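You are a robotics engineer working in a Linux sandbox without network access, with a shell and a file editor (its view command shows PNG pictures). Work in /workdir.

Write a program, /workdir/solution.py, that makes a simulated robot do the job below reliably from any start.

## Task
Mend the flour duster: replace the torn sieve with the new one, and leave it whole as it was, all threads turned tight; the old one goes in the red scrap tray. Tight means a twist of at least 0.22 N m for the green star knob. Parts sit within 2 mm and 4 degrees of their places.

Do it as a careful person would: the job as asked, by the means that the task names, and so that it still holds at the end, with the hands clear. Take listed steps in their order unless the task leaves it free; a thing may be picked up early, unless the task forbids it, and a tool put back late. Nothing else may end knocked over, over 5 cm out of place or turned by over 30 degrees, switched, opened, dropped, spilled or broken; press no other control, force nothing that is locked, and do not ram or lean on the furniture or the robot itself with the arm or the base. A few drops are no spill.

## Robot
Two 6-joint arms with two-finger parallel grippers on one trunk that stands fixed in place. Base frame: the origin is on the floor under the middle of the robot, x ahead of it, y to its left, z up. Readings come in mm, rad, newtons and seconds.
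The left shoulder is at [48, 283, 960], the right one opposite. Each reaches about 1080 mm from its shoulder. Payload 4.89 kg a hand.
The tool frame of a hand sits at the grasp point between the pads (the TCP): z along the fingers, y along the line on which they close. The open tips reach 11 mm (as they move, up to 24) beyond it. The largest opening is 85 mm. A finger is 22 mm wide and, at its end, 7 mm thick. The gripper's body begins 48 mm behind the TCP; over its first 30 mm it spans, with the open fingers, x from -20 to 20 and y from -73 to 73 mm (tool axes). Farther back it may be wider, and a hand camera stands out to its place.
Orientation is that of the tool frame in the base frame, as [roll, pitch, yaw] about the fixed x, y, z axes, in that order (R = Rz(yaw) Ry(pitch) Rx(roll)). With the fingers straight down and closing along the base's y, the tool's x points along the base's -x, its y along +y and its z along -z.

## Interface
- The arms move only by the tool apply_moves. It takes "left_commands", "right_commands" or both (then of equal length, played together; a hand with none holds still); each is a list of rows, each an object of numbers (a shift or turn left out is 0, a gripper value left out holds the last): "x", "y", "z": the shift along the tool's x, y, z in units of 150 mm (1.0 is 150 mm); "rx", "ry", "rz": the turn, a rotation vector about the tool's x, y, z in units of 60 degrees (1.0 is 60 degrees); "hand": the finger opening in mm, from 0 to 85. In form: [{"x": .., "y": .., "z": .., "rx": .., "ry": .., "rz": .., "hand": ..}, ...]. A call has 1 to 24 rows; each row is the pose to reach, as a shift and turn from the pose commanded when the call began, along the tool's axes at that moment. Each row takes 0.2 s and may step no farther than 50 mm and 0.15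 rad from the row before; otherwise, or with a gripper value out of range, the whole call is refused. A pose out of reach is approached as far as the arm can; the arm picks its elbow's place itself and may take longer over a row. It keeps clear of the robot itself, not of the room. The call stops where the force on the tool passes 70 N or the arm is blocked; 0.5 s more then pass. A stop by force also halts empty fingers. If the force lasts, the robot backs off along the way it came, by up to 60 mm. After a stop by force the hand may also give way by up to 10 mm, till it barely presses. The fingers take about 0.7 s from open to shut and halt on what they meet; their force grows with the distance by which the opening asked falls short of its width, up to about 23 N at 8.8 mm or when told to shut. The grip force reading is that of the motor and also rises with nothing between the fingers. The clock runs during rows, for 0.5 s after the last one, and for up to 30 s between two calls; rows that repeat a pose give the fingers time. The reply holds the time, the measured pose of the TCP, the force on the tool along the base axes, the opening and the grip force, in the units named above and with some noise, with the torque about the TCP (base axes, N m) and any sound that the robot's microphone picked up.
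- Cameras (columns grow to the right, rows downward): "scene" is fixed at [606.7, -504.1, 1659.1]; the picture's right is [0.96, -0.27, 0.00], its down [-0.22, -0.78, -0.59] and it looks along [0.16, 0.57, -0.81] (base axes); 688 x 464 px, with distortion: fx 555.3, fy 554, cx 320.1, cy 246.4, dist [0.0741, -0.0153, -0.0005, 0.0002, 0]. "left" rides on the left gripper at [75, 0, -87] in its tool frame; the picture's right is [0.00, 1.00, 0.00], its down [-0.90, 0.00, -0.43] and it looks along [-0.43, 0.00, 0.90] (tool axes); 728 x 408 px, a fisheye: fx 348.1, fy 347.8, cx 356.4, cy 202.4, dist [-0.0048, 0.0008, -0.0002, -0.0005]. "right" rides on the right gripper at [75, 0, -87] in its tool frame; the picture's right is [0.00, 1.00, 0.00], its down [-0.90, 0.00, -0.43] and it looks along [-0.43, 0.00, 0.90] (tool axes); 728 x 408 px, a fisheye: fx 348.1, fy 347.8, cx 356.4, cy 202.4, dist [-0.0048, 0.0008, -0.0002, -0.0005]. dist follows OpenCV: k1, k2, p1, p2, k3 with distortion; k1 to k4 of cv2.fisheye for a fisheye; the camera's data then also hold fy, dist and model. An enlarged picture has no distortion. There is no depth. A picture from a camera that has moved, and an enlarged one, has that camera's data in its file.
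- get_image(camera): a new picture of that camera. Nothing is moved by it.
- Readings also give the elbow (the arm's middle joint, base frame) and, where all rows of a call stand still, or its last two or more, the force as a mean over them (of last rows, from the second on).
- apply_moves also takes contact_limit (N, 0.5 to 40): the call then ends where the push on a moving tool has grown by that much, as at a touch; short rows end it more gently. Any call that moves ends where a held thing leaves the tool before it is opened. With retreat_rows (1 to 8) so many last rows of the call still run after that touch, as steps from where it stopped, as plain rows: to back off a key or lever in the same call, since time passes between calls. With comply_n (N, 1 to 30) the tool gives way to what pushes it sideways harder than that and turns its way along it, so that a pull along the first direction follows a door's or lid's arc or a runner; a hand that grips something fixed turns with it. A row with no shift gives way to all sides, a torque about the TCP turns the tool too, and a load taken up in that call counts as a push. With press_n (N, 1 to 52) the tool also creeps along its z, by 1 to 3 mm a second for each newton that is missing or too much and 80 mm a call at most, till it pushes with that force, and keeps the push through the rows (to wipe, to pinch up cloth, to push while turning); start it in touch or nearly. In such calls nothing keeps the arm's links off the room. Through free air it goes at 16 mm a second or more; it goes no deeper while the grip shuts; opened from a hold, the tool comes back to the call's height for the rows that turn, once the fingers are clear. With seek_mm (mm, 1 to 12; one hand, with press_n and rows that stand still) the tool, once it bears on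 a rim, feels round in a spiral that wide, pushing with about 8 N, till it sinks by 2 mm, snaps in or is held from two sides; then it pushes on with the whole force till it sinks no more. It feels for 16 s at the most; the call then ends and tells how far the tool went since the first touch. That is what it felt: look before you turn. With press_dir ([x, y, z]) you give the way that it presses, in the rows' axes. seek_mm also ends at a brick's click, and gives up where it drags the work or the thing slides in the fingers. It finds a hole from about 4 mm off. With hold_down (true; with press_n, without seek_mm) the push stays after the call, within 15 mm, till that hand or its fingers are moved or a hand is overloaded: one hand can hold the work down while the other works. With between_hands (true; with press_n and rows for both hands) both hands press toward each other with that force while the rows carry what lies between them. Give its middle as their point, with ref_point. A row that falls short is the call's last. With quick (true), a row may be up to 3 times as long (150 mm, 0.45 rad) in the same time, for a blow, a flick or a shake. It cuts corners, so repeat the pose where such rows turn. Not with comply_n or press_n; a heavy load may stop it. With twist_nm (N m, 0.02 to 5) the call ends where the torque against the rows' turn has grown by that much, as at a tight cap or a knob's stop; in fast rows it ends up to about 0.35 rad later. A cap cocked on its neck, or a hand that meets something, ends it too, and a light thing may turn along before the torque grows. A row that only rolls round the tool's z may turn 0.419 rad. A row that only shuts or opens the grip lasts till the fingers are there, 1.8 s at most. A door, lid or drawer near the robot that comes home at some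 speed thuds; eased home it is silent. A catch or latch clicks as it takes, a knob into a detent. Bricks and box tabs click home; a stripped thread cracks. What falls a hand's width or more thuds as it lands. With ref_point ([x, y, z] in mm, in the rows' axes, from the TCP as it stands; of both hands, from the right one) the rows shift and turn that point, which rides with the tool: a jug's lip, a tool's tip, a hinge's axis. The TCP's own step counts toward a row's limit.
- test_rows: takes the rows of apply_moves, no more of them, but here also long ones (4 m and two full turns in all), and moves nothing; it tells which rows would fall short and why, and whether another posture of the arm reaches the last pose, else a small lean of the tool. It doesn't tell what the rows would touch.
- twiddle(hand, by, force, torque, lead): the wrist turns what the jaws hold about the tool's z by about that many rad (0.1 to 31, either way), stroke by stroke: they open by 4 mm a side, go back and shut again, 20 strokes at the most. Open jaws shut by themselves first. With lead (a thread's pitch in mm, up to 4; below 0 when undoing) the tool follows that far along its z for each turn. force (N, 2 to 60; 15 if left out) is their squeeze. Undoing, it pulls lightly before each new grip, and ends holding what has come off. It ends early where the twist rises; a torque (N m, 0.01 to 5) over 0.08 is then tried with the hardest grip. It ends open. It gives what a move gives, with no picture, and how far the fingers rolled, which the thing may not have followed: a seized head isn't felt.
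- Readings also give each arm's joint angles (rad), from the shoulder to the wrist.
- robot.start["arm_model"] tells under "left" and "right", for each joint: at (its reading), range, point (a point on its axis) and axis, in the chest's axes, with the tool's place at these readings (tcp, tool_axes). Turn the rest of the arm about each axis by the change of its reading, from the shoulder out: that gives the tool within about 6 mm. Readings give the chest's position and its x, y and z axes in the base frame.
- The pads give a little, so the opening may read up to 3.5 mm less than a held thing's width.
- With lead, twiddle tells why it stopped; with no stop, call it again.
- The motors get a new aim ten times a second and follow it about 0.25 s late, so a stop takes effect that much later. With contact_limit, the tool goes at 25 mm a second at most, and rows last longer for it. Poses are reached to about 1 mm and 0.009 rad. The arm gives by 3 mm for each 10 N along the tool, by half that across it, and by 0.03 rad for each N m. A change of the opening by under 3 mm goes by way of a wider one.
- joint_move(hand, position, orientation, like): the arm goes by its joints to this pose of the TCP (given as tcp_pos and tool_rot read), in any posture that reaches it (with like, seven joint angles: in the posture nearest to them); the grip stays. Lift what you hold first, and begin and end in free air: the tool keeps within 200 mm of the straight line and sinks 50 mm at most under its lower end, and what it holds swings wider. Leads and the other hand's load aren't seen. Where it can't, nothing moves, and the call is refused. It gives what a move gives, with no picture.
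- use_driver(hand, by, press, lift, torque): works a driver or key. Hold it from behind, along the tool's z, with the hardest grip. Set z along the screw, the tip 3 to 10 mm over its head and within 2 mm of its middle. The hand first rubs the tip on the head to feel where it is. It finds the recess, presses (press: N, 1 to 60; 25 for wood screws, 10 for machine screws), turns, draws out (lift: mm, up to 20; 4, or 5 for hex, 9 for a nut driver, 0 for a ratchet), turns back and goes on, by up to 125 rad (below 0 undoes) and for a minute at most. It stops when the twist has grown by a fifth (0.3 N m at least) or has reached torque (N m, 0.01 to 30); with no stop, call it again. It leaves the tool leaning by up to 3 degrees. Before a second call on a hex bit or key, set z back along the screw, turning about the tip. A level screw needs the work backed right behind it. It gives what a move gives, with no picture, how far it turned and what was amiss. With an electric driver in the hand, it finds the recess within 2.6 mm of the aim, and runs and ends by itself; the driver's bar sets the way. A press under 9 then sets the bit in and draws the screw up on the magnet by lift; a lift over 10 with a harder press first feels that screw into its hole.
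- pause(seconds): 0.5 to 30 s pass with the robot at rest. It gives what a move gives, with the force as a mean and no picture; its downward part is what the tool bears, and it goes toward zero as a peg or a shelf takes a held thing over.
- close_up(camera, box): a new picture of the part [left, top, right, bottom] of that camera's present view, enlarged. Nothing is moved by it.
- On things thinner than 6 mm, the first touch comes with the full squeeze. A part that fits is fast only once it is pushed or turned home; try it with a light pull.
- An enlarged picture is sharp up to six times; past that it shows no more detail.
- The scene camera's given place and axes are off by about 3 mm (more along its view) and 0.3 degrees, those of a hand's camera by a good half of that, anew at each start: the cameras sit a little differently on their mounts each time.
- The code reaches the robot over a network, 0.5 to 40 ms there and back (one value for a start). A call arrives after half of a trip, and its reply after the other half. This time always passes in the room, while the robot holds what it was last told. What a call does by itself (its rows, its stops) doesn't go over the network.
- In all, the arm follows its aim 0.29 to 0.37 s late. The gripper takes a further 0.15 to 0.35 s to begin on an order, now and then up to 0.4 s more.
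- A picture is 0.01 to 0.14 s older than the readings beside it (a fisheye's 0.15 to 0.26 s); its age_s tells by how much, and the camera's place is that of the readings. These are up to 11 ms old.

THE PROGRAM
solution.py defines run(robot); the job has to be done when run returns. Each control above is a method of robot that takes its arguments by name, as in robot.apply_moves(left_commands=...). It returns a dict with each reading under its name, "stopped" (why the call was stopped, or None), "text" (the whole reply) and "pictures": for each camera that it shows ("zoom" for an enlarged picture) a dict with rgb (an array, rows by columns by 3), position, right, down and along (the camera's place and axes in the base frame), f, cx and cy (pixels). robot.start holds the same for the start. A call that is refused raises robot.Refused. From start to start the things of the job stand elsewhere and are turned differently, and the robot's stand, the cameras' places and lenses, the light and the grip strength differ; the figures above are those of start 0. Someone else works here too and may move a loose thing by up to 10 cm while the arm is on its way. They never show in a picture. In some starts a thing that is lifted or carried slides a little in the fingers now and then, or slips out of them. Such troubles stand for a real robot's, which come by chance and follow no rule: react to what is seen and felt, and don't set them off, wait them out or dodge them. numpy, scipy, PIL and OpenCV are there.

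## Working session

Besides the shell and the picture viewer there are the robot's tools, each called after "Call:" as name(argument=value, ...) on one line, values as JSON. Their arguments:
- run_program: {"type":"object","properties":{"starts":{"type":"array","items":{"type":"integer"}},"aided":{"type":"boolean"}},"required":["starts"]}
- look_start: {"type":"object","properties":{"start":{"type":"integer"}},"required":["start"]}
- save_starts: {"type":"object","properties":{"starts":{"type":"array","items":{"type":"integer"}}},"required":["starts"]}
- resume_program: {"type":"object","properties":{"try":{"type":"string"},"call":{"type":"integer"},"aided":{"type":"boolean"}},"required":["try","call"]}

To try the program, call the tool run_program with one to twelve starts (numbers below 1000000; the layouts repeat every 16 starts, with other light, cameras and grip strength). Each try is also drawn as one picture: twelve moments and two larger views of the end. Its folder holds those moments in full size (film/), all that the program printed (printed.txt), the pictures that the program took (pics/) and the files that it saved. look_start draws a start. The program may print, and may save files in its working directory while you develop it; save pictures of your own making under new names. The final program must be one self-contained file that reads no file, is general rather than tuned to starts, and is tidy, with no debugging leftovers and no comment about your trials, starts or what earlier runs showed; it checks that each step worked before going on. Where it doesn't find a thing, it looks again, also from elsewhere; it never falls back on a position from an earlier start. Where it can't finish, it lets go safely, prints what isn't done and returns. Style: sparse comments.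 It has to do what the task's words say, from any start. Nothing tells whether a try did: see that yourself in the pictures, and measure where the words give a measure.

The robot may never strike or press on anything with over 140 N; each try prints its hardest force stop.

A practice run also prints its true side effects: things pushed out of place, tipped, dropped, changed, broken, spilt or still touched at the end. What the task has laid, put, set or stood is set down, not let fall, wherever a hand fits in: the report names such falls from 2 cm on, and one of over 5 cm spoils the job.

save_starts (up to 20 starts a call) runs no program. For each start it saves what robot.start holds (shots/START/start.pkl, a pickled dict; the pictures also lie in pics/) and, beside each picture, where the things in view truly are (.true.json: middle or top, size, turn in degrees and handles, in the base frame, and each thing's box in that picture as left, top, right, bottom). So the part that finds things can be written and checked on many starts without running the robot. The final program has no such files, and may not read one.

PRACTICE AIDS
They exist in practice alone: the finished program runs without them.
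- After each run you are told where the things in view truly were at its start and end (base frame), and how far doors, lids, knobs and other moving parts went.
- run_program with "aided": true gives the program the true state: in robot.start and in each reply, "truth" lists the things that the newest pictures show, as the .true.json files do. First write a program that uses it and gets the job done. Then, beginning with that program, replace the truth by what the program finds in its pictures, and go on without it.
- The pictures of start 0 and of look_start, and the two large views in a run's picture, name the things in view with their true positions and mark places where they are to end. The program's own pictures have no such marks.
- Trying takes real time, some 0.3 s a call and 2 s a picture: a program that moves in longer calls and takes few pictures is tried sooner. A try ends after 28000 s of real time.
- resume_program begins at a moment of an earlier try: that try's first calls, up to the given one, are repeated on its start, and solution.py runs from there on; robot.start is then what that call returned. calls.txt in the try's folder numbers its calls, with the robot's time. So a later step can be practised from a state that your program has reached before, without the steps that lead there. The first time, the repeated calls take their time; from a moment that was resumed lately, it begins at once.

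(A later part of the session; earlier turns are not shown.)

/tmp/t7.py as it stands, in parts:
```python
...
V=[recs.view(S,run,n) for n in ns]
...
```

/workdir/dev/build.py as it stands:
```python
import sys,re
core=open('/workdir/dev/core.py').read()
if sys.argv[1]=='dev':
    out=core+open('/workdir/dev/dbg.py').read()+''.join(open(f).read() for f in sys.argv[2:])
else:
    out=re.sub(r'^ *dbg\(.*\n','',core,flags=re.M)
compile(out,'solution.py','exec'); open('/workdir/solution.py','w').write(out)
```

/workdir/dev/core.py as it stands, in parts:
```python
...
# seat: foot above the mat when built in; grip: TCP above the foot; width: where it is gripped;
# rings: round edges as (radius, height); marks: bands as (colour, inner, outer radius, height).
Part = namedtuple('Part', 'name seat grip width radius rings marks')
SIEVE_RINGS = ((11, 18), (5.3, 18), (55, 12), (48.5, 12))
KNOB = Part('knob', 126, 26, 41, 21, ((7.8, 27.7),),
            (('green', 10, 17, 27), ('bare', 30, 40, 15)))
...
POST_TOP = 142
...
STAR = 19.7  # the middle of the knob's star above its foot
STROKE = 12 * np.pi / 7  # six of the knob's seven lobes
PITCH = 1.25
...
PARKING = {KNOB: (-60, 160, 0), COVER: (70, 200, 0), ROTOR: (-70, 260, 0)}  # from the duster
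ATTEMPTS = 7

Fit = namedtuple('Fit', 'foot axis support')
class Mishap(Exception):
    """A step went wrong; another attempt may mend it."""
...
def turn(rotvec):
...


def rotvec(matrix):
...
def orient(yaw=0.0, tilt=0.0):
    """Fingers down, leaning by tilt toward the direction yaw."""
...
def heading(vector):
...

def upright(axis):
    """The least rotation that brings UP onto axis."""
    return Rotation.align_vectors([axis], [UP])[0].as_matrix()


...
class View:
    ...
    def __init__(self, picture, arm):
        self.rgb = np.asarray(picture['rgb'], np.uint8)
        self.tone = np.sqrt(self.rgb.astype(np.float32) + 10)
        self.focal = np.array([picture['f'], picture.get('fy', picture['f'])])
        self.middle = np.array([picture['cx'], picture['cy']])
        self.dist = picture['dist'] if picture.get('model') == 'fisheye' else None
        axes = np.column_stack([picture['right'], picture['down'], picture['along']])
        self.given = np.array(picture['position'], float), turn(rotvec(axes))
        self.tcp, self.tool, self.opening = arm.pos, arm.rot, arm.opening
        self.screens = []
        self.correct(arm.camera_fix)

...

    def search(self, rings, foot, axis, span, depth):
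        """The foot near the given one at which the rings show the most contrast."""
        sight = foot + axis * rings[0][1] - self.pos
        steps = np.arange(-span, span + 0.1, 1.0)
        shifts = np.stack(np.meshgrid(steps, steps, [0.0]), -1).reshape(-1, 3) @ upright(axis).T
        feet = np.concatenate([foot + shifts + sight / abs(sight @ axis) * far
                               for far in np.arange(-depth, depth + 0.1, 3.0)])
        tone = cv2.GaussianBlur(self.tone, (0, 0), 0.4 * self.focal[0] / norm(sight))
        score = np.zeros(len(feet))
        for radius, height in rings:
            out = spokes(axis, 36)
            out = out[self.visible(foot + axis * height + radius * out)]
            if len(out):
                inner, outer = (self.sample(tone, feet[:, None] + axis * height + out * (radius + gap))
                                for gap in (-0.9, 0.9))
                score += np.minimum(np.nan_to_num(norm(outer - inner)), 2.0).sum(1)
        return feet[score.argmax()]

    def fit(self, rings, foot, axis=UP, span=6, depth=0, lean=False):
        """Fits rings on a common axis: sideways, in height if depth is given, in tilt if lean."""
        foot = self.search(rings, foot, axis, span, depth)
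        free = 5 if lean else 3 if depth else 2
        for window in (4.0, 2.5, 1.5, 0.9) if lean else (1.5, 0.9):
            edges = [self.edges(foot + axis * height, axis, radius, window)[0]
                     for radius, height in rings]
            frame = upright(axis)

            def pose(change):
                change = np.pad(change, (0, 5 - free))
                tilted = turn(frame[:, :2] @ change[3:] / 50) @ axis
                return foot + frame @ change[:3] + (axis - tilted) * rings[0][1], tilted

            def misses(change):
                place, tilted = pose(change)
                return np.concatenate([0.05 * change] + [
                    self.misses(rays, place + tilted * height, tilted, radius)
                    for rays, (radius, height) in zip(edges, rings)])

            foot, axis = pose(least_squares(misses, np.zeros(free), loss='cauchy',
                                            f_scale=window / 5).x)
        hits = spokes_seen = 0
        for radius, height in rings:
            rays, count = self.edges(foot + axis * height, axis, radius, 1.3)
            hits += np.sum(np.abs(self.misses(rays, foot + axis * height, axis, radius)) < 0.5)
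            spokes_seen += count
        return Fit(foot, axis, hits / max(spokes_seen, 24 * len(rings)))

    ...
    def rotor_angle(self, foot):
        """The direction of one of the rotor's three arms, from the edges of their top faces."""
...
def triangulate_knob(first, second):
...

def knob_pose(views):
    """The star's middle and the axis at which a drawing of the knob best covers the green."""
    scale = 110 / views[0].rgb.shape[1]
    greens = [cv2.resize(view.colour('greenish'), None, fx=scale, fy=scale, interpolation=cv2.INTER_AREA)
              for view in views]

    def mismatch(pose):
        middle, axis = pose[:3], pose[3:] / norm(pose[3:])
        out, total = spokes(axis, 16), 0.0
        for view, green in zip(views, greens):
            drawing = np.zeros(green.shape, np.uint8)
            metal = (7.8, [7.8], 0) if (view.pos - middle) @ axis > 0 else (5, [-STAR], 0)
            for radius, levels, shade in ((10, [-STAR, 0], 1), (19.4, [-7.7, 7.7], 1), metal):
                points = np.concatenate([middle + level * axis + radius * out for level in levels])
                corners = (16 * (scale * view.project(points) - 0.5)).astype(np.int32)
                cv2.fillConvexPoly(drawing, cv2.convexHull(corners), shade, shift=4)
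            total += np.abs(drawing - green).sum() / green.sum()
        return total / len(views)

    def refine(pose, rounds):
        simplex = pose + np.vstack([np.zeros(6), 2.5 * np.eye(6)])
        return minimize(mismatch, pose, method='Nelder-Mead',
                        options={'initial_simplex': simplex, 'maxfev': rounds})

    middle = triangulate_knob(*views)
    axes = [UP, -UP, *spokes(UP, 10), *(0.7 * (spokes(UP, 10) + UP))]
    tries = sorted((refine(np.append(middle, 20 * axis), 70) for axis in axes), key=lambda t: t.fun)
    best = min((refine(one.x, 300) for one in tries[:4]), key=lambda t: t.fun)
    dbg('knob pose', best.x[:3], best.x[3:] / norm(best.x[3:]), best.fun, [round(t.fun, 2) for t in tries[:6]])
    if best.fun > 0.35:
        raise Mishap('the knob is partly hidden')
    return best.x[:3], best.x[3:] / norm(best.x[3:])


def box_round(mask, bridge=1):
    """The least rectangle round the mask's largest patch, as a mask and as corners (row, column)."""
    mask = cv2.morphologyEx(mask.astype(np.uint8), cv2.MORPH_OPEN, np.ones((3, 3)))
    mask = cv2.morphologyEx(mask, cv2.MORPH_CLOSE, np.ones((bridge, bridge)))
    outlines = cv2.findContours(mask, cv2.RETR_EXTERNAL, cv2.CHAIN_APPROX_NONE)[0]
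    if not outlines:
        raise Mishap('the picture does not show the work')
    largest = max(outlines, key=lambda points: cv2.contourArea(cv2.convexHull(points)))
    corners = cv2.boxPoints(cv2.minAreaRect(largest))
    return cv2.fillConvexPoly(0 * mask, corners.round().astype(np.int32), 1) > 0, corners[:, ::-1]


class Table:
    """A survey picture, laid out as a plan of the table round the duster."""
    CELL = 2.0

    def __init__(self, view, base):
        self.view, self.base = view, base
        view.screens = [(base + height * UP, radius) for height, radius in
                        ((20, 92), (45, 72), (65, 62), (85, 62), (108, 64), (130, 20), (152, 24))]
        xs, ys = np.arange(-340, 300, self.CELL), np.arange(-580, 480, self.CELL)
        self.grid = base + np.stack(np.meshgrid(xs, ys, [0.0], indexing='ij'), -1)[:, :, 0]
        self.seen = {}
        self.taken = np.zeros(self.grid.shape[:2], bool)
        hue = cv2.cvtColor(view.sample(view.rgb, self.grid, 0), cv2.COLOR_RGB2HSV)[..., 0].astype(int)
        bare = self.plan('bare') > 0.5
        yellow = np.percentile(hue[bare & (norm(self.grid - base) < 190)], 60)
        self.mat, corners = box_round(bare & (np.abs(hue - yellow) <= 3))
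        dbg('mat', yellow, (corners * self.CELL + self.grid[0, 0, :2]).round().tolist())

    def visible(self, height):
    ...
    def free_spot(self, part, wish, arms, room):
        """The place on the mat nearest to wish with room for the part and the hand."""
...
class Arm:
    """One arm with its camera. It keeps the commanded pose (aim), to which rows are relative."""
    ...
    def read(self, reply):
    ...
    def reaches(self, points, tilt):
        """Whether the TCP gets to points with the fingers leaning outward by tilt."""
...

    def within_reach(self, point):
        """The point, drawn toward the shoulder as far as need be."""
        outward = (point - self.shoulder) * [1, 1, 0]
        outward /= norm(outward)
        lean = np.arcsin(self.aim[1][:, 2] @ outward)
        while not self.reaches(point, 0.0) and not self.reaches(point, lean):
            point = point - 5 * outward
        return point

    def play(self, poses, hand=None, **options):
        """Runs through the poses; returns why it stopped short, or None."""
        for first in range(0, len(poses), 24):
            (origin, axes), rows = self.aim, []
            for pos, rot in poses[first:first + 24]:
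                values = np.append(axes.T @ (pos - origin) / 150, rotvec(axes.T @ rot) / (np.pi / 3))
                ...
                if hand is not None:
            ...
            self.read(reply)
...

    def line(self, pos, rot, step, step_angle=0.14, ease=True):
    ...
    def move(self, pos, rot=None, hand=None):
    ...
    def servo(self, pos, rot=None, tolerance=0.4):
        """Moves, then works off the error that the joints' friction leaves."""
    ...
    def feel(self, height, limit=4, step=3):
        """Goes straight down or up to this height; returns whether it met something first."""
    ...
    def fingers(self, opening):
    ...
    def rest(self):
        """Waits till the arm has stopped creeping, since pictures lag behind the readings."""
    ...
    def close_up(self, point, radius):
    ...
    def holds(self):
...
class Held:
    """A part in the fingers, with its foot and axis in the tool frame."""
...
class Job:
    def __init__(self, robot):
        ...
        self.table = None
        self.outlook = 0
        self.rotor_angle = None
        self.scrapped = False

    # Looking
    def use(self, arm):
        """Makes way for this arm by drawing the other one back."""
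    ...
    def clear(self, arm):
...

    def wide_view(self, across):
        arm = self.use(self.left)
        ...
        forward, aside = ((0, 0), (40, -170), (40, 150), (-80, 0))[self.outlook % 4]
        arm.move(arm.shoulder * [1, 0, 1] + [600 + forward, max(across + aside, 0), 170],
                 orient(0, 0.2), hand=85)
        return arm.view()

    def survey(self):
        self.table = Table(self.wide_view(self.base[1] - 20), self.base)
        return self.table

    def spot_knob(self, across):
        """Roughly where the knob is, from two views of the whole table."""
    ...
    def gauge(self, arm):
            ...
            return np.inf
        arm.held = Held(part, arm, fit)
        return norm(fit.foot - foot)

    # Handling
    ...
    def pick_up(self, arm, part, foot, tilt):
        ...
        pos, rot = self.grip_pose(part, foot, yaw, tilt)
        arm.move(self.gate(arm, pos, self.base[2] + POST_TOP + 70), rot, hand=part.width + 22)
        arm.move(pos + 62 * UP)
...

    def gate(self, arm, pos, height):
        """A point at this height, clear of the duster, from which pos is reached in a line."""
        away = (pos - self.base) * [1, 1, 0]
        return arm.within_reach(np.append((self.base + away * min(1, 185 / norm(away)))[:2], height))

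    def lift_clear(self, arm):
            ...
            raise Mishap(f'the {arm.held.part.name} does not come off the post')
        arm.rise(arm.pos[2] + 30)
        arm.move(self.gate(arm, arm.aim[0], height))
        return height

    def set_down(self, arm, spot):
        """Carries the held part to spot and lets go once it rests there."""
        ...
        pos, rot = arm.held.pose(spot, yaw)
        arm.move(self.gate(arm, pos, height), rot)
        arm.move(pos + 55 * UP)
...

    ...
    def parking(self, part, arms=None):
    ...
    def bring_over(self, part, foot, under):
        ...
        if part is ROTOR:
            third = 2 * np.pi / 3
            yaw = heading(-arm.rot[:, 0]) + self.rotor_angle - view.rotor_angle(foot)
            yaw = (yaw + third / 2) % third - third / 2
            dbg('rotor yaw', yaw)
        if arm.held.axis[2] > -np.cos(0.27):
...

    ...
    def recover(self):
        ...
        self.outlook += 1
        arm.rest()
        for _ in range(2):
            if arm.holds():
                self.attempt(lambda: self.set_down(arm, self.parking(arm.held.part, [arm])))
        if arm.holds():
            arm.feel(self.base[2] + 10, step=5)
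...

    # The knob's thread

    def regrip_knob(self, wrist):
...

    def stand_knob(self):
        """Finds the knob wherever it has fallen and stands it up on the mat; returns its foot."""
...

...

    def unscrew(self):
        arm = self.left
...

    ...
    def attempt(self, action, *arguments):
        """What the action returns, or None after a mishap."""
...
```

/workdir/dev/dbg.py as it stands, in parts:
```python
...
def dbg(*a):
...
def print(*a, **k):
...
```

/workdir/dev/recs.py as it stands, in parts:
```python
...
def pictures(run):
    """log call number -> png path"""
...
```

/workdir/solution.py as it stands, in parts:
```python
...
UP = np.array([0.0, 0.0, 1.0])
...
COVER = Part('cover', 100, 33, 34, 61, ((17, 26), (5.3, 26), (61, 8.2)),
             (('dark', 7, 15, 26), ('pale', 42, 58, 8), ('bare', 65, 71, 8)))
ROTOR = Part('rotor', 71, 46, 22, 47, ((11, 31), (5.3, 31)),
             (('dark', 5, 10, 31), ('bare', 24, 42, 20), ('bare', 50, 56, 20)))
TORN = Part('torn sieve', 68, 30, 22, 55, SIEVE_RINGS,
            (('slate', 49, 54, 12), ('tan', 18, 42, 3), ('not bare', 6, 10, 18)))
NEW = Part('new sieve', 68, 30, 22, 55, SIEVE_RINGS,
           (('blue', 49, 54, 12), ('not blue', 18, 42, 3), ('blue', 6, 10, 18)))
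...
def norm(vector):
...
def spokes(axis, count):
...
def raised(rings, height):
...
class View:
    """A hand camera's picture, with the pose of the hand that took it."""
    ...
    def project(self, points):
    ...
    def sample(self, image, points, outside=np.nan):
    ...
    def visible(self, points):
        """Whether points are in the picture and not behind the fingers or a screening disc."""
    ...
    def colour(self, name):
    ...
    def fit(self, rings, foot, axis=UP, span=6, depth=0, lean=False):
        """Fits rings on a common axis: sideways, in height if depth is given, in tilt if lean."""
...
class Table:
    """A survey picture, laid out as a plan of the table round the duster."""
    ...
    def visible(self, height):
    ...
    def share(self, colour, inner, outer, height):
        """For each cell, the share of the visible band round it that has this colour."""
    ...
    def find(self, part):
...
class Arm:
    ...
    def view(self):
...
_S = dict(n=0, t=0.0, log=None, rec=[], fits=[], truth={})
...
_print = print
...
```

```bash
cd /workdir && python - <<'E'
import sys,re,glob; sys.path[:0]=['/workdir','/workdir/dev']
import recs, cv2, numpy as np
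ims=[]
for run in sorted(glob.glob('runs/029_start*'),key=lambda s:int(s.split('start')[1])):
    r,p=recs.pictures(run)
    for m in re.finditer(r'\[(\d+) \d+\] PRINT DROP (.*)',open(run+'/log.txt').read()):
        n=int(m.group(1)); t=m.group(2)
        if re.search(r'tilt [0-3]$',t): continue
        z=[k for k in sorted(p) if k>n and 'zoom' in p[k]][:1]
        if z:
            im=cv2.resize(cv2.imread(p[z[0]]),(330,330)); cv2.putText(im,run[9:]+' '+t[:5]+t[t.index('->')+2:].replace('along','a'),(2,14),0,0.42,(0,0,255),1); ims.append(im)
while len(ims)%5: ims.append(0*ims[0])
cv2.imwrite('/tmp/k.png',np.vstack([np.hstack(ims[i:i+5]) for i in range(0,len(ims),5)]))
E
```

```text
(no output)
```

View /tmp/k.png

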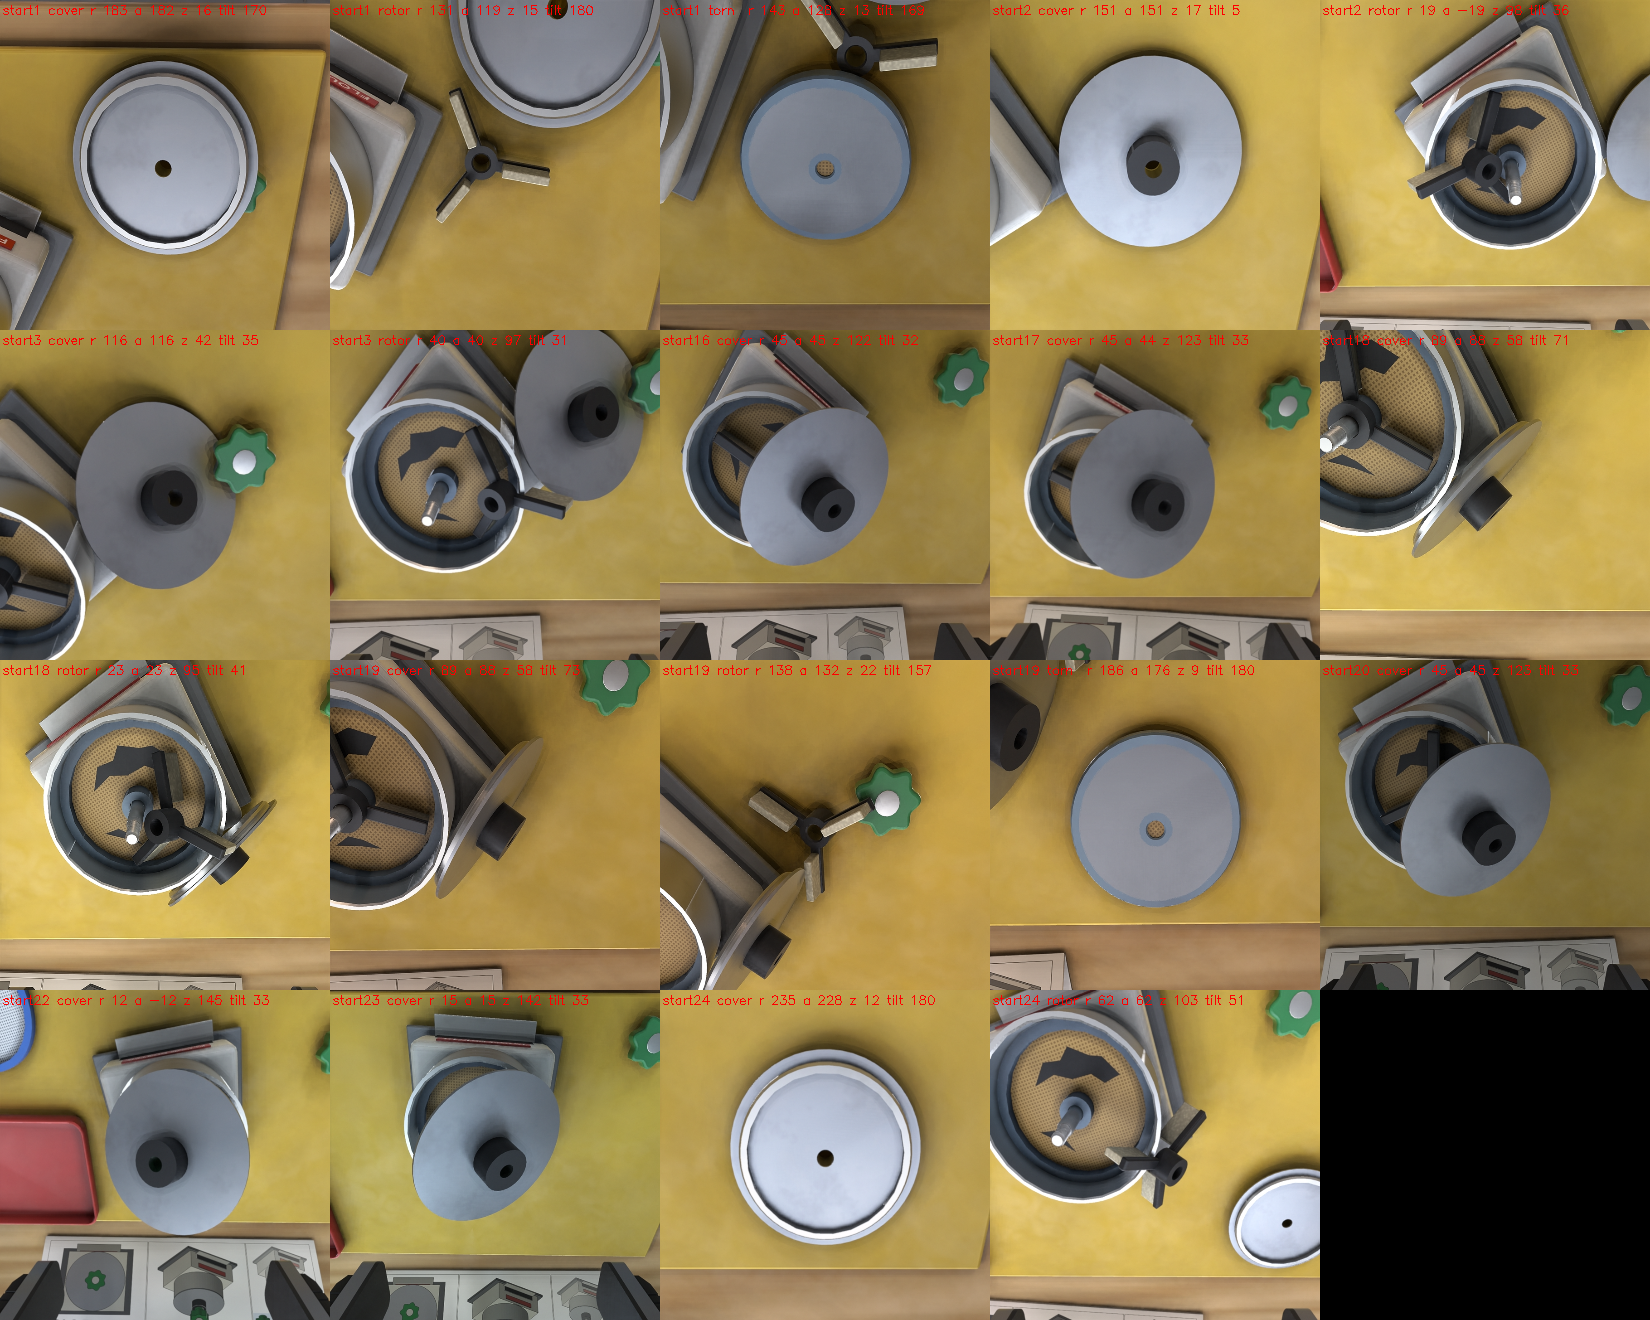

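```bash
cd /workdir && cat > /tmp/t10.py <<'E'
import sys,re,pickle,time; sys.path[:0]=['/workdir','/workdir/dev']
import solution as S, numpy as np, cv2, recs
from solution import *
S._S['log']=sys.stdout
run='runs/028_start44'; r,p=recs.pictures(run)
base=np.array([900.7,312.02,750.43]); ims=[]
for n in (168,173):
    v=recs.view(S,run,n); T=Table(v,base); T.find(TORN)
    c=np.unravel_index(norm(T.grid-[972,33,750]).argmin(),T.grid.shape[:2])
    S._print([T.share(*m)[c] for m in TORN.marks])
    im=v.rgb.copy(); ims.append(im)
    pts=T.grid[c]+12*UP+52*spokes(UP,60)
    for q,s in zip(v.project(pts),v.visible(pts)): cv2.circle(im,tuple(q.round().astype(int)),0,(0,255,0) if s else (255,0,255),-1)
cv2.imwrite('/tmp/k.png',np.hstack(ims)[...,::-1])
E
python /tmp/t10.py
```

```text
[0 0] mat 22.000 [[725.0, -106.0], [720.0, 572.0], [1054.0, 575.0], [1058.0, -104.0]]
[0 0] find torn sieve [970.7   32.02 750.43] 0.203
[np.float32(0.7425467), np.float32(0.6260637), np.float32(0.20408162)]
[0 0] mat 23.000 [[727.0, -106.0], [719.0, 571.0], [1051.0, 574.0], [1058.0, -102.0]]
[0 0] find torn sieve [972.7   32.02 750.43] 0.815
[np.float32(0.9510051), np.float32(0.85669816), np.float32(1.0)]
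```

View /tmp/k.png

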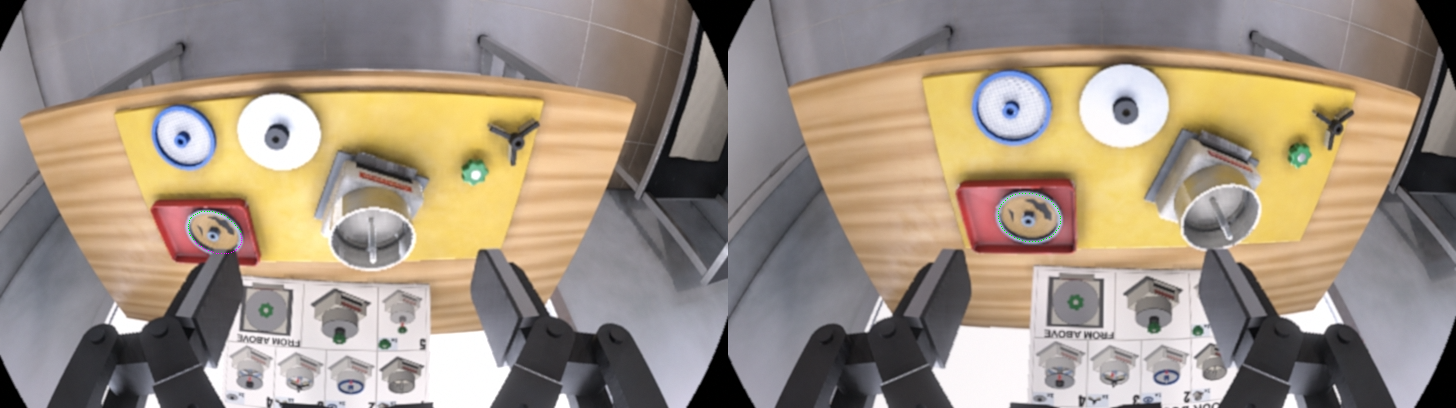

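```bash
cd /workdir && cat > dev/hub.py <<'E'
def contrast(view, rings, feet, axis, gap, count=36):
    tone = view.blurred(0.45 * gap * view.focal[0] / norm(feet.mean(0) - view.pos))
    out, score = spokes(axis, count), 0
    for radius, height in rings:
        inner, outer = (view.sample(tone, feet[:, None] + axis * height + out * (radius + side)) for side in (-gap, gap))
        score = score + np.minimum(np.nan_to_num(norm(outer - inner)), 2.0).mean(1)
    return score / len(rings)
def blurred(self, sigma):
    key = round(sigma * 2) / 2
    if not hasattr(self, 'bl'): self.bl = {}
    if key not in self.bl: self.bl[key] = cv2.GaussianBlur(self.tone, (0, 0), max(key, .5))
    return self.bl[key]
View.blurred = blurred
HUB = {COVER: 'dark', ROTOR: 'dark', TORN: 'slate', NEW: 'blue'}
def hub_pose(views, part, base):
    height = part.rings[0][1]; rings = raised(part.rings, -height)
    steps = np.arange(-170, 170, 2.0)
    tops = base + np.stack(np.meshgrid(steps, steps, np.arange(10, 176, 2.0)), -1).reshape(len(steps) ** 2, -1, 3)
    keep = np.ones(tops.shape[:2], bool)
    for view in views:
        mask = cv2.GaussianBlur(view.colour(HUB[part]), (0, 0), 0.45 * rings[0][0] * view.focal[0] / norm(view.pos - base - 90 * UP))
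        keep &= view.sample(mask, tops, 0.0) > (0.7 if HUB[part] == 'dark' else 0.4)
    tops = tops[keep]
    _print('   cands', len(tops))
    if not len(tops): return None
    tops = tops[np.linspace(0, len(tops) - 1, min(len(tops), 30000)).astype(int)]
    axes = [UP] + [np.cos(t) * UP + np.sin(t) * out for t, n in ((0.4, 6), (0.8, 10), (1.2, 14)) for out in spokes(UP, n)]
    def seen(top, axis): return [v for v in views if (v.pos - top) @ axis > 0.15 * norm(v.pos - top)]
    guesses = []
    for axis in axes:
        score = sum(contrast(v, rings[:2], tops, axis, 1.6, 12) for v in seen(base + 90 * UP, axis)) + 0 * tops[:, 0]
        guesses.append((score.max(), np.append(tops[score.argmax()], 15 * axis)))
    def cost(pose):
        return -sum(contrast(v, rings[:2], pose[None, :3], pose[3:] / norm(pose[3:]), 0.9)[0] for v in seen(pose[:3], pose[3:] / norm(pose[3:])))
    res = []
    for s, pose in sorted(guesses, key=lambda g: -g[0])[:8]:
        r = minimize(cost, pose, method='Nelder-Mead', options={'initial_simplex': pose + np.vstack([np.zeros(6), 1.5 * np.eye(6)]), 'maxfev': 200})
        res.append((r.fun, r.x))
    f, x = min(res, key=lambda r: r[0]); axis = x[3:] / norm(x[3:])
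    sup = [v.fit(part.rings[:2], x[:3] - height * axis, axis, 0).support for v in seen(x[:3], axis)]
    return x[:3], axis, -f, np.round(sup, 2)
E
cat > /tmp/t11.py <<'E'
import sys,re,pickle,time,glob; sys.path[:0]=['/workdir','/workdir/dev']
import solution as S, numpy as np, cv2, recs
from solution import *
from multiprocessing import Pool
jobs=[]
for run in sorted(glob.glob('runs/029_start*'),key=lambda s:int(s.split('start')[1])):
    log=open(run+'/log.txt').read(); base=np.array(re.search(r'calibrated \[(.*?)\]',log).group(1).split()[:3],float)
    for m in re.finditer(r'\[(\d+) \d+\] PRINT DROP (.*)',log):
        if not re.search(r'tilt [0-3]$',m.group(2)): jobs.append((run,base,int(m.group(1)),m.group(2)))
def do(j):
    run,base,n,t=j; r,p=recs.pictures(run); z=[k for k in sorted(p) if k>n and 'zoom' in p[k]][:3]
    part={'c':COVER,'r':ROTOR,'t':TORN}[t[0]]; t0=time.time()
    o=S.hub_pose([recs.view(S,run,k) for k in z],part,base)
    if o is None: return run[9:],t,None
    top,axis,sc,sup=o; c=top-base-axis*part.rings[0][1]/2
    return run[9:],t,'=> r %.0f z %.0f tilt %.0f score %.2f'%(norm(c[:2]),c[2],np.degrees(np.arccos(axis[2])),sc),sup,'%.0fs'%(time.time()-t0)
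with Pool(4) as P:
    for o in P.imap(do,jobs): S._print(*o)
E
python dev/build.py dev dev/hub.py && OMP_NUM_THREADS=1 python /tmp/t11.py | grep -v cands
```

```text
start1 cover in 36 -> r 183 along 182 z 16 tilt 170 => r 88 z 41 tilt 58 score 2.82 [0.24 0.31 0.25] 7s
start1 rotor out 92 -> r 131 along 119 z 15 tilt 180 => r 122 z 2 tilt 7 score 5.43 [0.47 0.49 0.48] 7s
start1 torn sieve in 45 -> r 143 along 128 z 13 tilt 169 => r 142 z 13 tilt 12 score 4.14 [0.5  0.59 0.58] 36s
start2 cover in 103 -> r 151 along 151 z 17 tilt 5 => r 152 z 17 tilt 8 score 5.76 [0.82 0.74 0.81] 9s
start2 rotor out 15 -> r 19 along -19 z 98 tilt 36 => r 26 z 101 tilt 36 score 5.17 [0.84 0.83 0.77] 27s
start3 cover in 26 -> r 116 along 116 z 42 tilt 35 => r 116 z 43 tilt 37 score 5.20 [0.77 0.92 0.89] 19s
start3 rotor out 65 -> r 40 along 40 z 97 tilt 31 => r 45 z 101 tilt 31 score 5.48 [0.95 0.96 0.83] 33s
start16 cover out 86 -> r 45 along 45 z 122 tilt 32 => r 46 z 123 tilt 33 score 5.57 [0.94 0.95 0.92] 12s
start17 cover out 80 -> r 45 along 44 z 123 tilt 33 => r 44 z 124 tilt 33 score 5.11 [0.87 0.86 0.65] 18s
start18 cover in 70 -> r 89 along 88 z 58 tilt 71 => r 33 z 155 tilt 40 score 3.61 [0.35 0.26 0.39] 17s
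start18 rotor out 74 -> r 23 along 23 z 95 tilt 41 => r 1 z 71 tilt 5 score 4.47 [0.54 0.72 0.37] 32s
start19 cover in 51 -> r 89 along 88 z 58 tilt 73 => r 40 z 146 tilt 40 score 3.37 [0.28 0.36 0.26] 13s
start19 rotor in 48 -> r 138 along 132 z 22 tilt 157 => r 135 z 4 tilt 18 score 4.78 [0.63 0.58 0.6 ] 13s
start19 torn sieve in 75 -> r 186 along 176 z 9 tilt 180 => r 186 z 9 tilt 5 score 4.25 [0.67 0.71 0.66] 8s
start20 cover out 86 -> r 45 along 45 z 123 tilt 33 => r 45 z 124 tilt 33 score 5.73 [0.94 0.94 0.93] 11s
start22 cover out 5 -> r 12 along -12 z 145 tilt 33 => r 11 z 145 tilt 34 score 5.29 [0.9  0.56 0.81] 11s
start23 cover out 59 -> r 15 along 15 z 142 tilt 33 => r 16 z 142 tilt 34 score 5.74 [0.96 0.9  0.88] 9s
start24 cover out 92 -> r 235 along 228 z 12 tilt 180 None
start24 rotor out 100 -> r 62 along 62 z 103 tilt 51 => r 0 z 70 tilt 2 score 4.86 [0.76 0.74 0.69] 15s
```

```bash
cd /workdir && cp dev/core.py dev/core_v3.py && python - <<'E'
s=open('dev/core.py').read()
def rep(a,b,c=1):
    global s
    assert s.count(a)==c,(a,s.count(a)); s=s.replace(a,b)
def between(a,b,new):
    global s
    i=s.index(a); j=s.index(b,i); s=s[:i]+new+s[j:]

# parts
rep("""# rings: round edges as (radius, height); marks: bands as (colour, inner, outer radius, height).
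Part = namedtuple('Part', 'name seat grip width radius rings marks')""",
"""# rings: round edges as (radius, height); marks: bands as (colour, inner, outer radius, height),
# the first of them in the colour of the hub.
Part = namedtuple('Part', 'name seat grip width radius rings marks')""")
rep("ATTEMPTS = 7","ATTEMPTS = 9\nMOST_LEAN = 0.62")

# contrast
between("    def search(self, rings, foot, axis, span, depth):","    def fit(self",'''    def contrast(self, rings, feet, axis, gap=0.9, count=36):
        """For each of the feet, how strongly the rings show there."""
        middle, score = feet.mean(0), np.zeros(len(feet))
        blur = round(0.44 * gap * self.focal[0] / norm(middle + axis * rings[0][1] - self.pos), 1)
        if blur not in self.blurred:
            self.blurred[blur] = cv2.GaussianBlur(self.tone, (0, 0), max(blur, 0.1))
        for radius, height in rings:
            out = spokes(axis, count)
            out = out[self.visible(middle + axis * height + radius * out)]
            if len(out):
                inner, outer = (self.sample(self.blurred[blur], feet[:, None] + axis * height + out * reach)
                                for reach in (radius - gap, radius + gap))
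                score += np.minimum(np.nan_to_num(norm(outer - inner)), 2.0).sum(1)
        return score

    def search(self, rings, foot, axis, span, depth):
        """The foot near the given one at which the rings show the most contrast."""
        sight = foot + axis * rings[0][1] - self.pos
        steps = np.arange(-span, span + 0.1, 1.0)
        shifts = np.stack(np.meshgrid(steps, steps, [0.0]), -1).reshape(-1, 3) @ upright(axis).T
        feet = np.concatenate([foot + shifts + sight / abs(sight @ axis) * far
                               for far in np.arange(-depth, depth + 0.1, 3.0)])
        return feet[self.contrast(rings, feet, axis).argmax()]

''')
rep("        self.screens = []\n        self.correct","        self.screens, self.blurred = [], {}\n        self.correct")

# knob_pose with shared refinement
rep('''    def mismatch(pose):
        middle, axis = pose[:3], pose[3:] / norm(pose[3:])
        out, total''','''    def mismatch(middle, axis):
        out, total''')
between("    def refine(pose, rounds):","def box_round",'''    middle = triangulate_knob(*views)
    tries = sorted((refine(mismatch, middle, axis, 70) for axis in [-UP, *leanings(0.8, 1.57)]),
                   key=lambda pose: pose[0])
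    cost, middle, axis = min((refine(mismatch, *pose[1:], 300) for pose in tries[:4]), key=lambda pose: pose[0])
    dbg('knob pose', middle, axis, cost)
    if cost > 0.35:
        raise Mishap('the knob is partly hidden')
    return middle, axis


def hub_pose(views, part, near, base):
    """The middle and the axis of the hub of a part that lies askew; None if the views show none."""
    rings = raised(part.rings[:2], HUB_MIDDLE - part.rings[0][1])
    steps = np.arange(-120, 120, 2.0)
    grid = np.stack(np.meshgrid(near[0] + steps, near[1] + steps, base[2] + np.arange(6, 170, 2.0)), -1)
    grid = grid.reshape(len(steps) ** 2, -1, 3)
    likeness = norm(grid[..., :2] - base[:2]) > 9
    likeness |= grid[..., 2] > base[2] + part.seat + part.rings[0][1]
    for view in views:
        blur = 0.4 * rings[0][0] * view.focal[0] / norm(view.pos - near)
        mask = cv2.GaussianBlur(view.colour(part.marks[0][0]), (0, 0), blur)
        likeness = likeness * (0.1 + view.sample(mask, grid, 0.0))
    middles = grid.reshape(-1, 3)[np.argsort(-likeness, axis=None)[:16000]]

    def facing(middle, axis):
        return [view for view in views if (view.pos - middle) @ axis > 0.15 * norm(view.pos - middle)]

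    def dullness(middle, axis):
        return -sum(view.contrast(rings, middle[None], axis)[0] for view in facing(middle, axis))

    guesses = []
    for axis in leanings(0.4, 0.8, 1.2):
        score = sum((view.contrast(rings, middles, axis, 1.6, 12) for view in facing(middles[0], axis)),
                    np.zeros(len(middles)))
        guesses.append(refine(dullness, middles[score.argmax()], axis, 120))
    _, middle, axis = min(guesses, key=lambda pose: pose[0])
    support = sorted([0, 0] + [view.fit(rings, middle, axis, 0).support for view in facing(middle, axis)])
    dbg('hub pose', middle - base, axis, _, np.array(support))
    return (middle, axis) if np.mean(support[-2:]) > 0.72 else None


''')
rep('''def knob_pose(views):''','''def leanings(*slants):
    """UP and, for each slant, axes that lean by so much all round."""
    return [UP] + [np.cos(slant) * UP + np.sin(slant) * out for slant in slants for out in spokes(UP, 10)]


def refine(cost, point, axis, rounds):
    """The least cost near this point and axis, with the point and the axis that give it."""
    pose = np.append(point, 18 * axis)
    result = minimize(lambda pose: cost(pose[:3], pose[3:] / norm(pose[3:])), pose, method='Nelder-Mead',
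                      options={'initial_simplex': pose + 2 * np.eye(7, 6, -1), 'maxfev': rounds})
    return result.fun, result.x[:3], result.x[3:] / norm(result.x[3:])


def knob_pose(views):''')
rep("STROKE = 12","HUB_MIDDLE = 7  # below the hub's top\nSTROKE = 12")

# reach
between("    def within_reach(self, point):","    def play(",'''    def outward(self, point):
        offset = (point - self.shoulder) * [1, 1, 0]
        return offset / norm(offset)

    def gets_to(self, point, rot):
        return self.reaches(point, np.arcsin(rot[:, 2] @ self.outward(point)))

    def within_reach(self, point, rot=None):
        """The point, drawn toward the shoulder as far as need be."""
        while not self.gets_to(point, self.aim[1] if rot is None else rot):
            point = point - 5 * self.outward(point)
        return point

''')
rep('''    def gate(self, arm, pos, height):''','''    def gate(self, arm, pos, height, rot=None):''')
rep('''(self.base + away * min(1, 185 / norm(away)))[:2], height))''','''(self.base + away * min(1, 185 / norm(away)))[:2], height), rot)''')
rep("self.gate(arm, pos, self.base[2] + POST_TOP + 70), rot,","self.gate(arm, pos, self.base[2] + POST_TOP + 70, rot), rot,")
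rep("arm.move(self.gate(arm, pos, height), rot)","arm.move(self.gate(arm, pos, height, rot), rot)")
rep("        arm.rise(arm.pos[2] + 30)\n","        arm.rise(min(arm.pos[2] + 30, height))\n")

# survey further forward for far layouts
rep('''    def wide_view(self, across):''','''    def wide_view(self, across, ahead=660):''')
rep('''        arm.move(arm.shoulder * [1, 0, 1] + [600 + forward, max(across + aside, 0), 170],
                 orient(0, 0.2), hand=85)''','''        pos, rot = np.array([ahead + forward, max(across + aside, 0), arm.shoulder[2] + 170]), orient(0, 0.2)
        arm.move(arm.within_reach(pos, rot), rot, hand=85)''')
rep("Table(self.wide_view(self.base[1] - 20), self.base)","Table(self.wide_view(self.base[1] - 20, max(660, self.base[0] - 190)), self.base)")

# fallen parts
between("    def stand_knob(self):","    def unscrew(self):","")
rep('''    # The knob's thread
''','''    # Fallen parts

    def views_round(self, point, yaws, radius):
        arm, views = self.use(self.left), []
        radial = heading(arm.outward(point))
        for yaw in yaws:
            rot = orient(radial + np.clip(wrapped(yaw - radial), -2.3, 2.3), 0.25)
            rise = self.base[2] + POST_TOP + 80 - point[2]
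            arm.move(arm.within_reach(point + rot[:, 2] * rise / rot[2, 2], rot), rot, hand=85)
            views.append(arm.close_up(point, radius))
        return views

    def turn_up(self, part, middle, axis, spot):
        """Lays a fallen part down at spot, turned toward upright as far as the hand can lean."""
        arm = self.left
        radial, slant = heading(arm.outward(middle)), np.arccos(axis[2])
        yaw, lean = heading(axis), 0.0 if part is KNOB else -min(slant, MOST_LEAN)
        if slant > 2.6 and norm((middle - spot)[:2]) < 40:
            yaw, lean = radial + 2.5 * np.sign(middle[1] - self.base[1]), -0.75
        elif not (0.55 if part is KNOB else 0.2) < slant < 2.6:
            yaw, lean = heading(self.base - middle), 0.0
        rot = orient(radial + np.clip(wrapped(yaw - radial), -2.75, 2.75), lean)
        top = np.append(middle[:2], self.base[2] + POST_TOP + 55 + part.radius)
        while not arm.gets_to(top + 15 * arm.outward(top), rot):
            rot = turn(0.05 * np.cross(arm.outward(top), UP)) @ rot
            if rot[:, 2] @ arm.outward(top) > np.sin(MOST_LEAN):
                raise Mishap(f'the {part.name} lies out of reach')
        if part is KNOB:
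            tips = middle - (11 if slant < 2.6 else 4.5) * UP + rot @ [11 * (lean < 0), 0, 0]
        else:
            tips = middle + (part.grip - 21 + HUB_MIDDLE - part.rings[0][1] + 8 * norm(axis + rot[:, 2])) * axis
        pos = tips - 21 * rot[:, 2]
        arm.move(arm.within_reach(top, orient(radial)), orient(radial), hand=part.width + 19)
        arm.servo(np.append(pos[:2], top[2]), rot, tolerance=1.0)
        if arm.feel(pos[2], step=5) and arm.pos[2] > pos[2] + 4:
            raise Mishap(f'the fingers met something beside the {part.name}')
        arm.fingers(0)
        dbg('turn up', part.name, yaw, lean, rot[:, 2], arm.pos - pos, arm.opening, arm.force)
        if abs(arm.opening - part.width) > 3.5:
            raise Mishap(f'the fingers missed the {part.name}')
        x, _, z = -arm.rot.T @ axis
        lean = np.clip(np.arctan2(x, z), 0, MOST_LEAN)
        up = arm.rot @ orient(0, lean).T @ UP
        arm.held = Held(part, arm, Fit(middle - (14 if part is KNOB else part.rings[0][1] - HUB_MIDDLE) * up, up, 1.0))
        if arm.feel(top[2], limit=12, step=5):
            raise Mishap(f'the {part.name} is caught')
        rot = orient(heading(arm.outward(spot)), lean)
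        arm.move(self.gate(arm, spot, top[2], rot), rot)
        self.set_down(arm, spot)
        self.clear(arm)

    def stand_knob(self):
        """Finds the knob wherever it has fallen and stands it up on the mat; returns its foot."""
        spot = self.survey().free_spot(KNOB, self.base + PARKING[KNOB], [self.left], 85)
        middle = self.spot_knob(self.base[1])
        for _ in range(7):
            yaws = heading(self.left.outward(middle)) + np.array((-0.8, 0.8) if self.outlook % 2 else (0.5, -1.1))
            middle, axis = knob_pose(self.views_round(middle, yaws, 75))
            if (axis[2] > 0.95 and middle[2] < self.base[2] + 30 and norm(middle - self.base) > 150
                    and self.left.reaches(middle + 80 * UP, 0.0)):
                return middle - STAR * UP
            self.turn_up(KNOB, middle, axis, spot)
            middle = spot + STAR * UP
        raise Mishap('the knob does not stay upright')

    def retrieve(self):
        """Lays the part last handled flat on the mat if it has come to lie askew."""
        part = self.handled
        if part in (None, KNOB):
            return True
        near = self.survey().find(part)
        if near is not None and self.outlook < 3:
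            return True
        if near is None:
            sides = (self.lost_at, *(self.base + side for side in ([0, 70, 0], [0, -70, 0], [-70, 0, 0])))
            near = sides[(self.outlook - 1) % 4]
        near = np.append(near[:2], self.base[2] + 70)
        views = self.views_round(near, heading(self.base - near) + np.array([-1.0, 0, 1.0]), 125)
        pose = hub_pose(views, part, near, self.base)
        if pose:
            self.turn_up(part, *pose, self.parking(part))
        return True

    # The knob's thread
''')
rep('''def upright(axis):''','''def wrapped(angle, period=2 * np.pi):
    return (angle + period / 2) % period - period / 2


def upright(axis):''')
rep('''            third = 2 * np.pi / 3
            yaw = heading(-arm.rot[:, 0]) + self.rotor_angle - view.rotor_angle(foot)
            yaw = (yaw + third / 2) % third - third / 2
''','''            yaw = wrapped(heading(-arm.rot[:, 0]) + self.rotor_angle - view.rotor_angle(foot), 2 * np.pi / 3)
''')
rep("        self.rotor_angle = None\n","        self.handled = self.lost_at = None\n        self.rotor_angle = None\n")
rep("""        arm.held = Held(part, arm, fit)

    def pick_up""","""        arm.held, self.handled = Held(part, arm, fit), part

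    def pick_up""")
rep("""        arm.rest()
        for _ in range(2):
            if arm.holds():""","""        arm.rest()
        if arm.held or self.lost_at is None:
            self.lost_at = arm.pos
        for _ in range(2):
            if arm.holds():""")
rep("""        self.outlook = 0
        for _ in range(ATTEMPTS):
            outcome = self.attempt(step, *arguments)
""","""        self.outlook, self.handled, self.lost_at = 0, None, None
        for _ in range(ATTEMPTS):
            outcome = (not self.outlook or self.attempt(self.retrieve)) and self.attempt(step, *arguments)
""")
open('dev/core.py','w').write(s)
E
python - <<'E'
s=open('/tmp/t11.py').read()
s=s.replace("o=S.hub_pose([recs.view(S,run,k) for k in z],part,base)","""import io; S._S['log']=io.StringIO(); V=[recs.view(S,run,k) for k in z]
    near=V[0].pos+V[0].rot[:,2]*(base[2]+70-V[0].pos[2])/V[0].rot[2,2]
    o=S.hub_pose(V,part,near,base); sup=S._S['log'].getvalue().split(']',3)[-1].strip()""")
s=s.replace("if o is None: return run[9:],t,None","if o is None: return run[9:],t,None,sup")
s=s.replace("top,axis,sc,sup=o; c=top-base-axis*part.rings[0][1]/2","top,axis=o; sc=0; c=top-base-axis*(part.rings[0][1]/2-7)")
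open('/tmp/t11.py','w').write(s)
E
python dev/build.py dev && OMP_NUM_THREADS=1 python /tmp/t11.py; python /tmp/t7.py
```

```text
start1 cover in 36 -> r 183 along 182 z 16 tilt 170 None -235.421 [0.   0.   0.22 0.32 0.38]
start1 rotor out 92 -> r 131 along 119 z 15 tilt 180 None -390.946 [0.   0.   0.44 0.49 0.5 ]
start1 torn sieve in 45 -> r 143 along 128 z 13 tilt 169 None -134.579 [0.   0.   0.15 0.22 0.24]
start2 cover in 103 -> r 151 along 151 z 17 tilt 5 => r 150 z 17 tilt 5 score 0.00 -415.583 [0.   0.   0.83 0.92 0.93] 33s
start2 rotor out 15 -> r 19 along -19 z 98 tilt 36 => r 26 z 101 tilt 36 score 0.00 -376.246 [0.   0.   0.74 0.78 0.84] 31s
start3 cover in 26 -> r 116 along 116 z 42 tilt 35 => r 116 z 43 tilt 37 score 0.00 -377.029 [0.   0.   0.77 0.89 0.92] 42s
start3 rotor out 65 -> r 40 along 40 z 97 tilt 31 => r 45 z 101 tilt 31 score 0.00 -397.560 [0.   0.   0.85 0.96 0.96] 40s
start16 cover out 86 -> r 45 along 45 z 122 tilt 32 => r 46 z 123 tilt 32 score 0.00 -401.659 [0.   0.   0.92 0.94 0.95] 26s
start17 cover out 80 -> r 45 along 44 z 123 tilt 33 => r 44 z 124 tilt 33 score 0.00 -368.828 [0.   0.   0.66 0.87 0.87] 36s
start18 cover in 70 -> r 89 along 88 z 58 tilt 71 None -270.780 [0.   0.   0.26 0.29 0.32]
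start18 rotor out 74 -> r 23 along 23 z 95 tilt 41 None -303.482 [0.   0.   0.25 0.3  0.35]
start19 cover in 51 -> r 89 along 88 z 58 tilt 73 None -252.951 [0.   0.   0.26 0.26 0.27]
start19 rotor in 48 -> r 138 along 132 z 22 tilt 157 None -337.894 [0.   0.   0.54 0.58 0.62]
start19 torn sieve in 75 -> r 186 along 176 z 9 tilt 180 None -308.717 [0.   0.   0.67 0.67 0.72]
start20 cover out 86 -> r 45 along 45 z 123 tilt 33 => r 45 z 124 tilt 33 score 0.00 -411.955 [0.   0.   0.93 0.94 0.95] 35s
start22 cover out 5 -> r 12 along -12 z 145 tilt 33 => r 11 z 145 tilt 34 score 0.00 -382.806 [0.   0.   0.56 0.83 0.9 ] 35s
start23 cover out 59 -> r 15 along 15 z 142 tilt 33 => r 16 z 142 tilt 34 score 0.00 -413.687 [0.   0.   0.89 0.93 0.96] 27s
start24 cover out 92 -> r 235 along 228 z 12 tilt 180 None -246.413 [0.   0.   0.19 0.21 0.23]
start24 rotor out 100 -> r 62 along 62 z 103 tilt 51 => r 68 z 96 tilt 49 score 0.00 -403.136 [0.   0.   0.51 0.76 0.91] 21s
[21, 24, 27] ['runs/022_start18/pics/355_zoom.png', 'runs/022_start18/pics/359_zoom.png', 'runs/022_start18/pics/362_zoom.png']
[0 0] knob pose [651.67 254.75 770.96] [-0.02 -1.   -0.02] 0.137
0.8820433616638184
[0 0] knob pose [652.29 253.36 771.54] [-0.01 -1.    0.1 ] 0.119
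1.1641383171081543
[0 0] knob pose [651.67 254.32 771.7 ] [ 0.01 -1.   -0.05] 0.145
1.1478168964385986
```

```bash
cd /workdir && cat > dev/inject.py <<'E'

NAMES = {KNOB: 'green star knob', COVER: 'duster cover', ROTOR: 'brush rotor', TORN: 'torn sieve', NEW: 'new sieve'}
_I = dict(done=set(), job=None, rng=None, step=None)
_ji, _mv, _ps = Job.__init__, Arm.move, Job.persist
def _jinit(self, robot):
    _ji(self, robot); _I['job'] = self
    _I['rng'] = np.random.default_rng(int(self.left.first_view.rgb.sum()) + SEED)
def _persist(self, *a):
    _I['step'] = a; _I['armed'] = _I['rng'].random() < CHANCE.get((a[0].__name__, a[1].name if len(a) > 1 else ''), 0)
    return _ps(self, *a)
def _move(arm, pos, rot=None, hand=None):
    job, rng = _I['job'], _I['rng']
    if _I.get('armed') and arm.held and norm((pos - arm.aim[0])[:2]) > 100 and min(norm((p - job.base)[:2]) for p in (pos, arm.aim[0])) < 20:
        _I['armed'] = False; part = arm.held.part
        poses = arm.line(np.asarray(pos, float), arm.aim[1] if rot is None else rot, 30)
        inward = norm((pos - job.base)[:2]) < 20
        first = int(rng.integers(0, 4) if inward else rng.integers(0, 3))
        poses = (poses + [poses[-1]] * 3)[:first + 4]; origin, axes = arm.aim; rows = []
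        if not inward and rng.random() < 0.5: poses = [arm.aim] + poses[:-1]
        for i, (p, r) in enumerate(poses):
            rows.append(dict(zip(('x', 'y', 'z', 'rx', 'ry', 'rz'), np.append(axes.T @ (p - origin) / 150, rotvec(axes.T @ r) / (np.pi / 3)).tolist())))
            if i >= first: rows[-1]['hand'] = part.width + 8
        arm.read(arm.robot.apply_moves(**{arm.name + '_commands': rows})); arm.aim = arm.pos, arm.rot
        arm.rest(); arm.rest(); arm.view(); arm.robot.get_image(camera='scene')
        t = _S['truth'][NAMES[part]]; c = np.array(t['centre']) - job.base
        print('DROP', part.name, 'in' if inward else 'out', first, '->', 'r %.0f' % norm(c[:2]), 'z %.0f' % c[2], 'tilt', t['tilt'])
        if t['tilt'] > 120 and part is not KNOB: raise RuntimeError('upside down')
        raise Mishap('injected')
    return _mv(arm, pos, rot, hand)
Job.__init__, Arm.move, Job.persist = _jinit, _move, _persist
E
cat > /tmp/ch.py <<'E'
SEED = 1
CHANCE = {('unscrew', ''): 0.3, ('take_off', 'cover'): 0.6, ('take_off', 'rotor'): 0.6, ('scrap', ''): 0.7, ('put_on', 'new sieve'): 0.8, ('put_on', 'rotor'): 0.8, ('put_on', 'cover'): 0.9, ('screw_on', ''): 1}
E
python dev/build.py dev /tmp/ch.py dev/inject.py
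```

```text
(no output)
```

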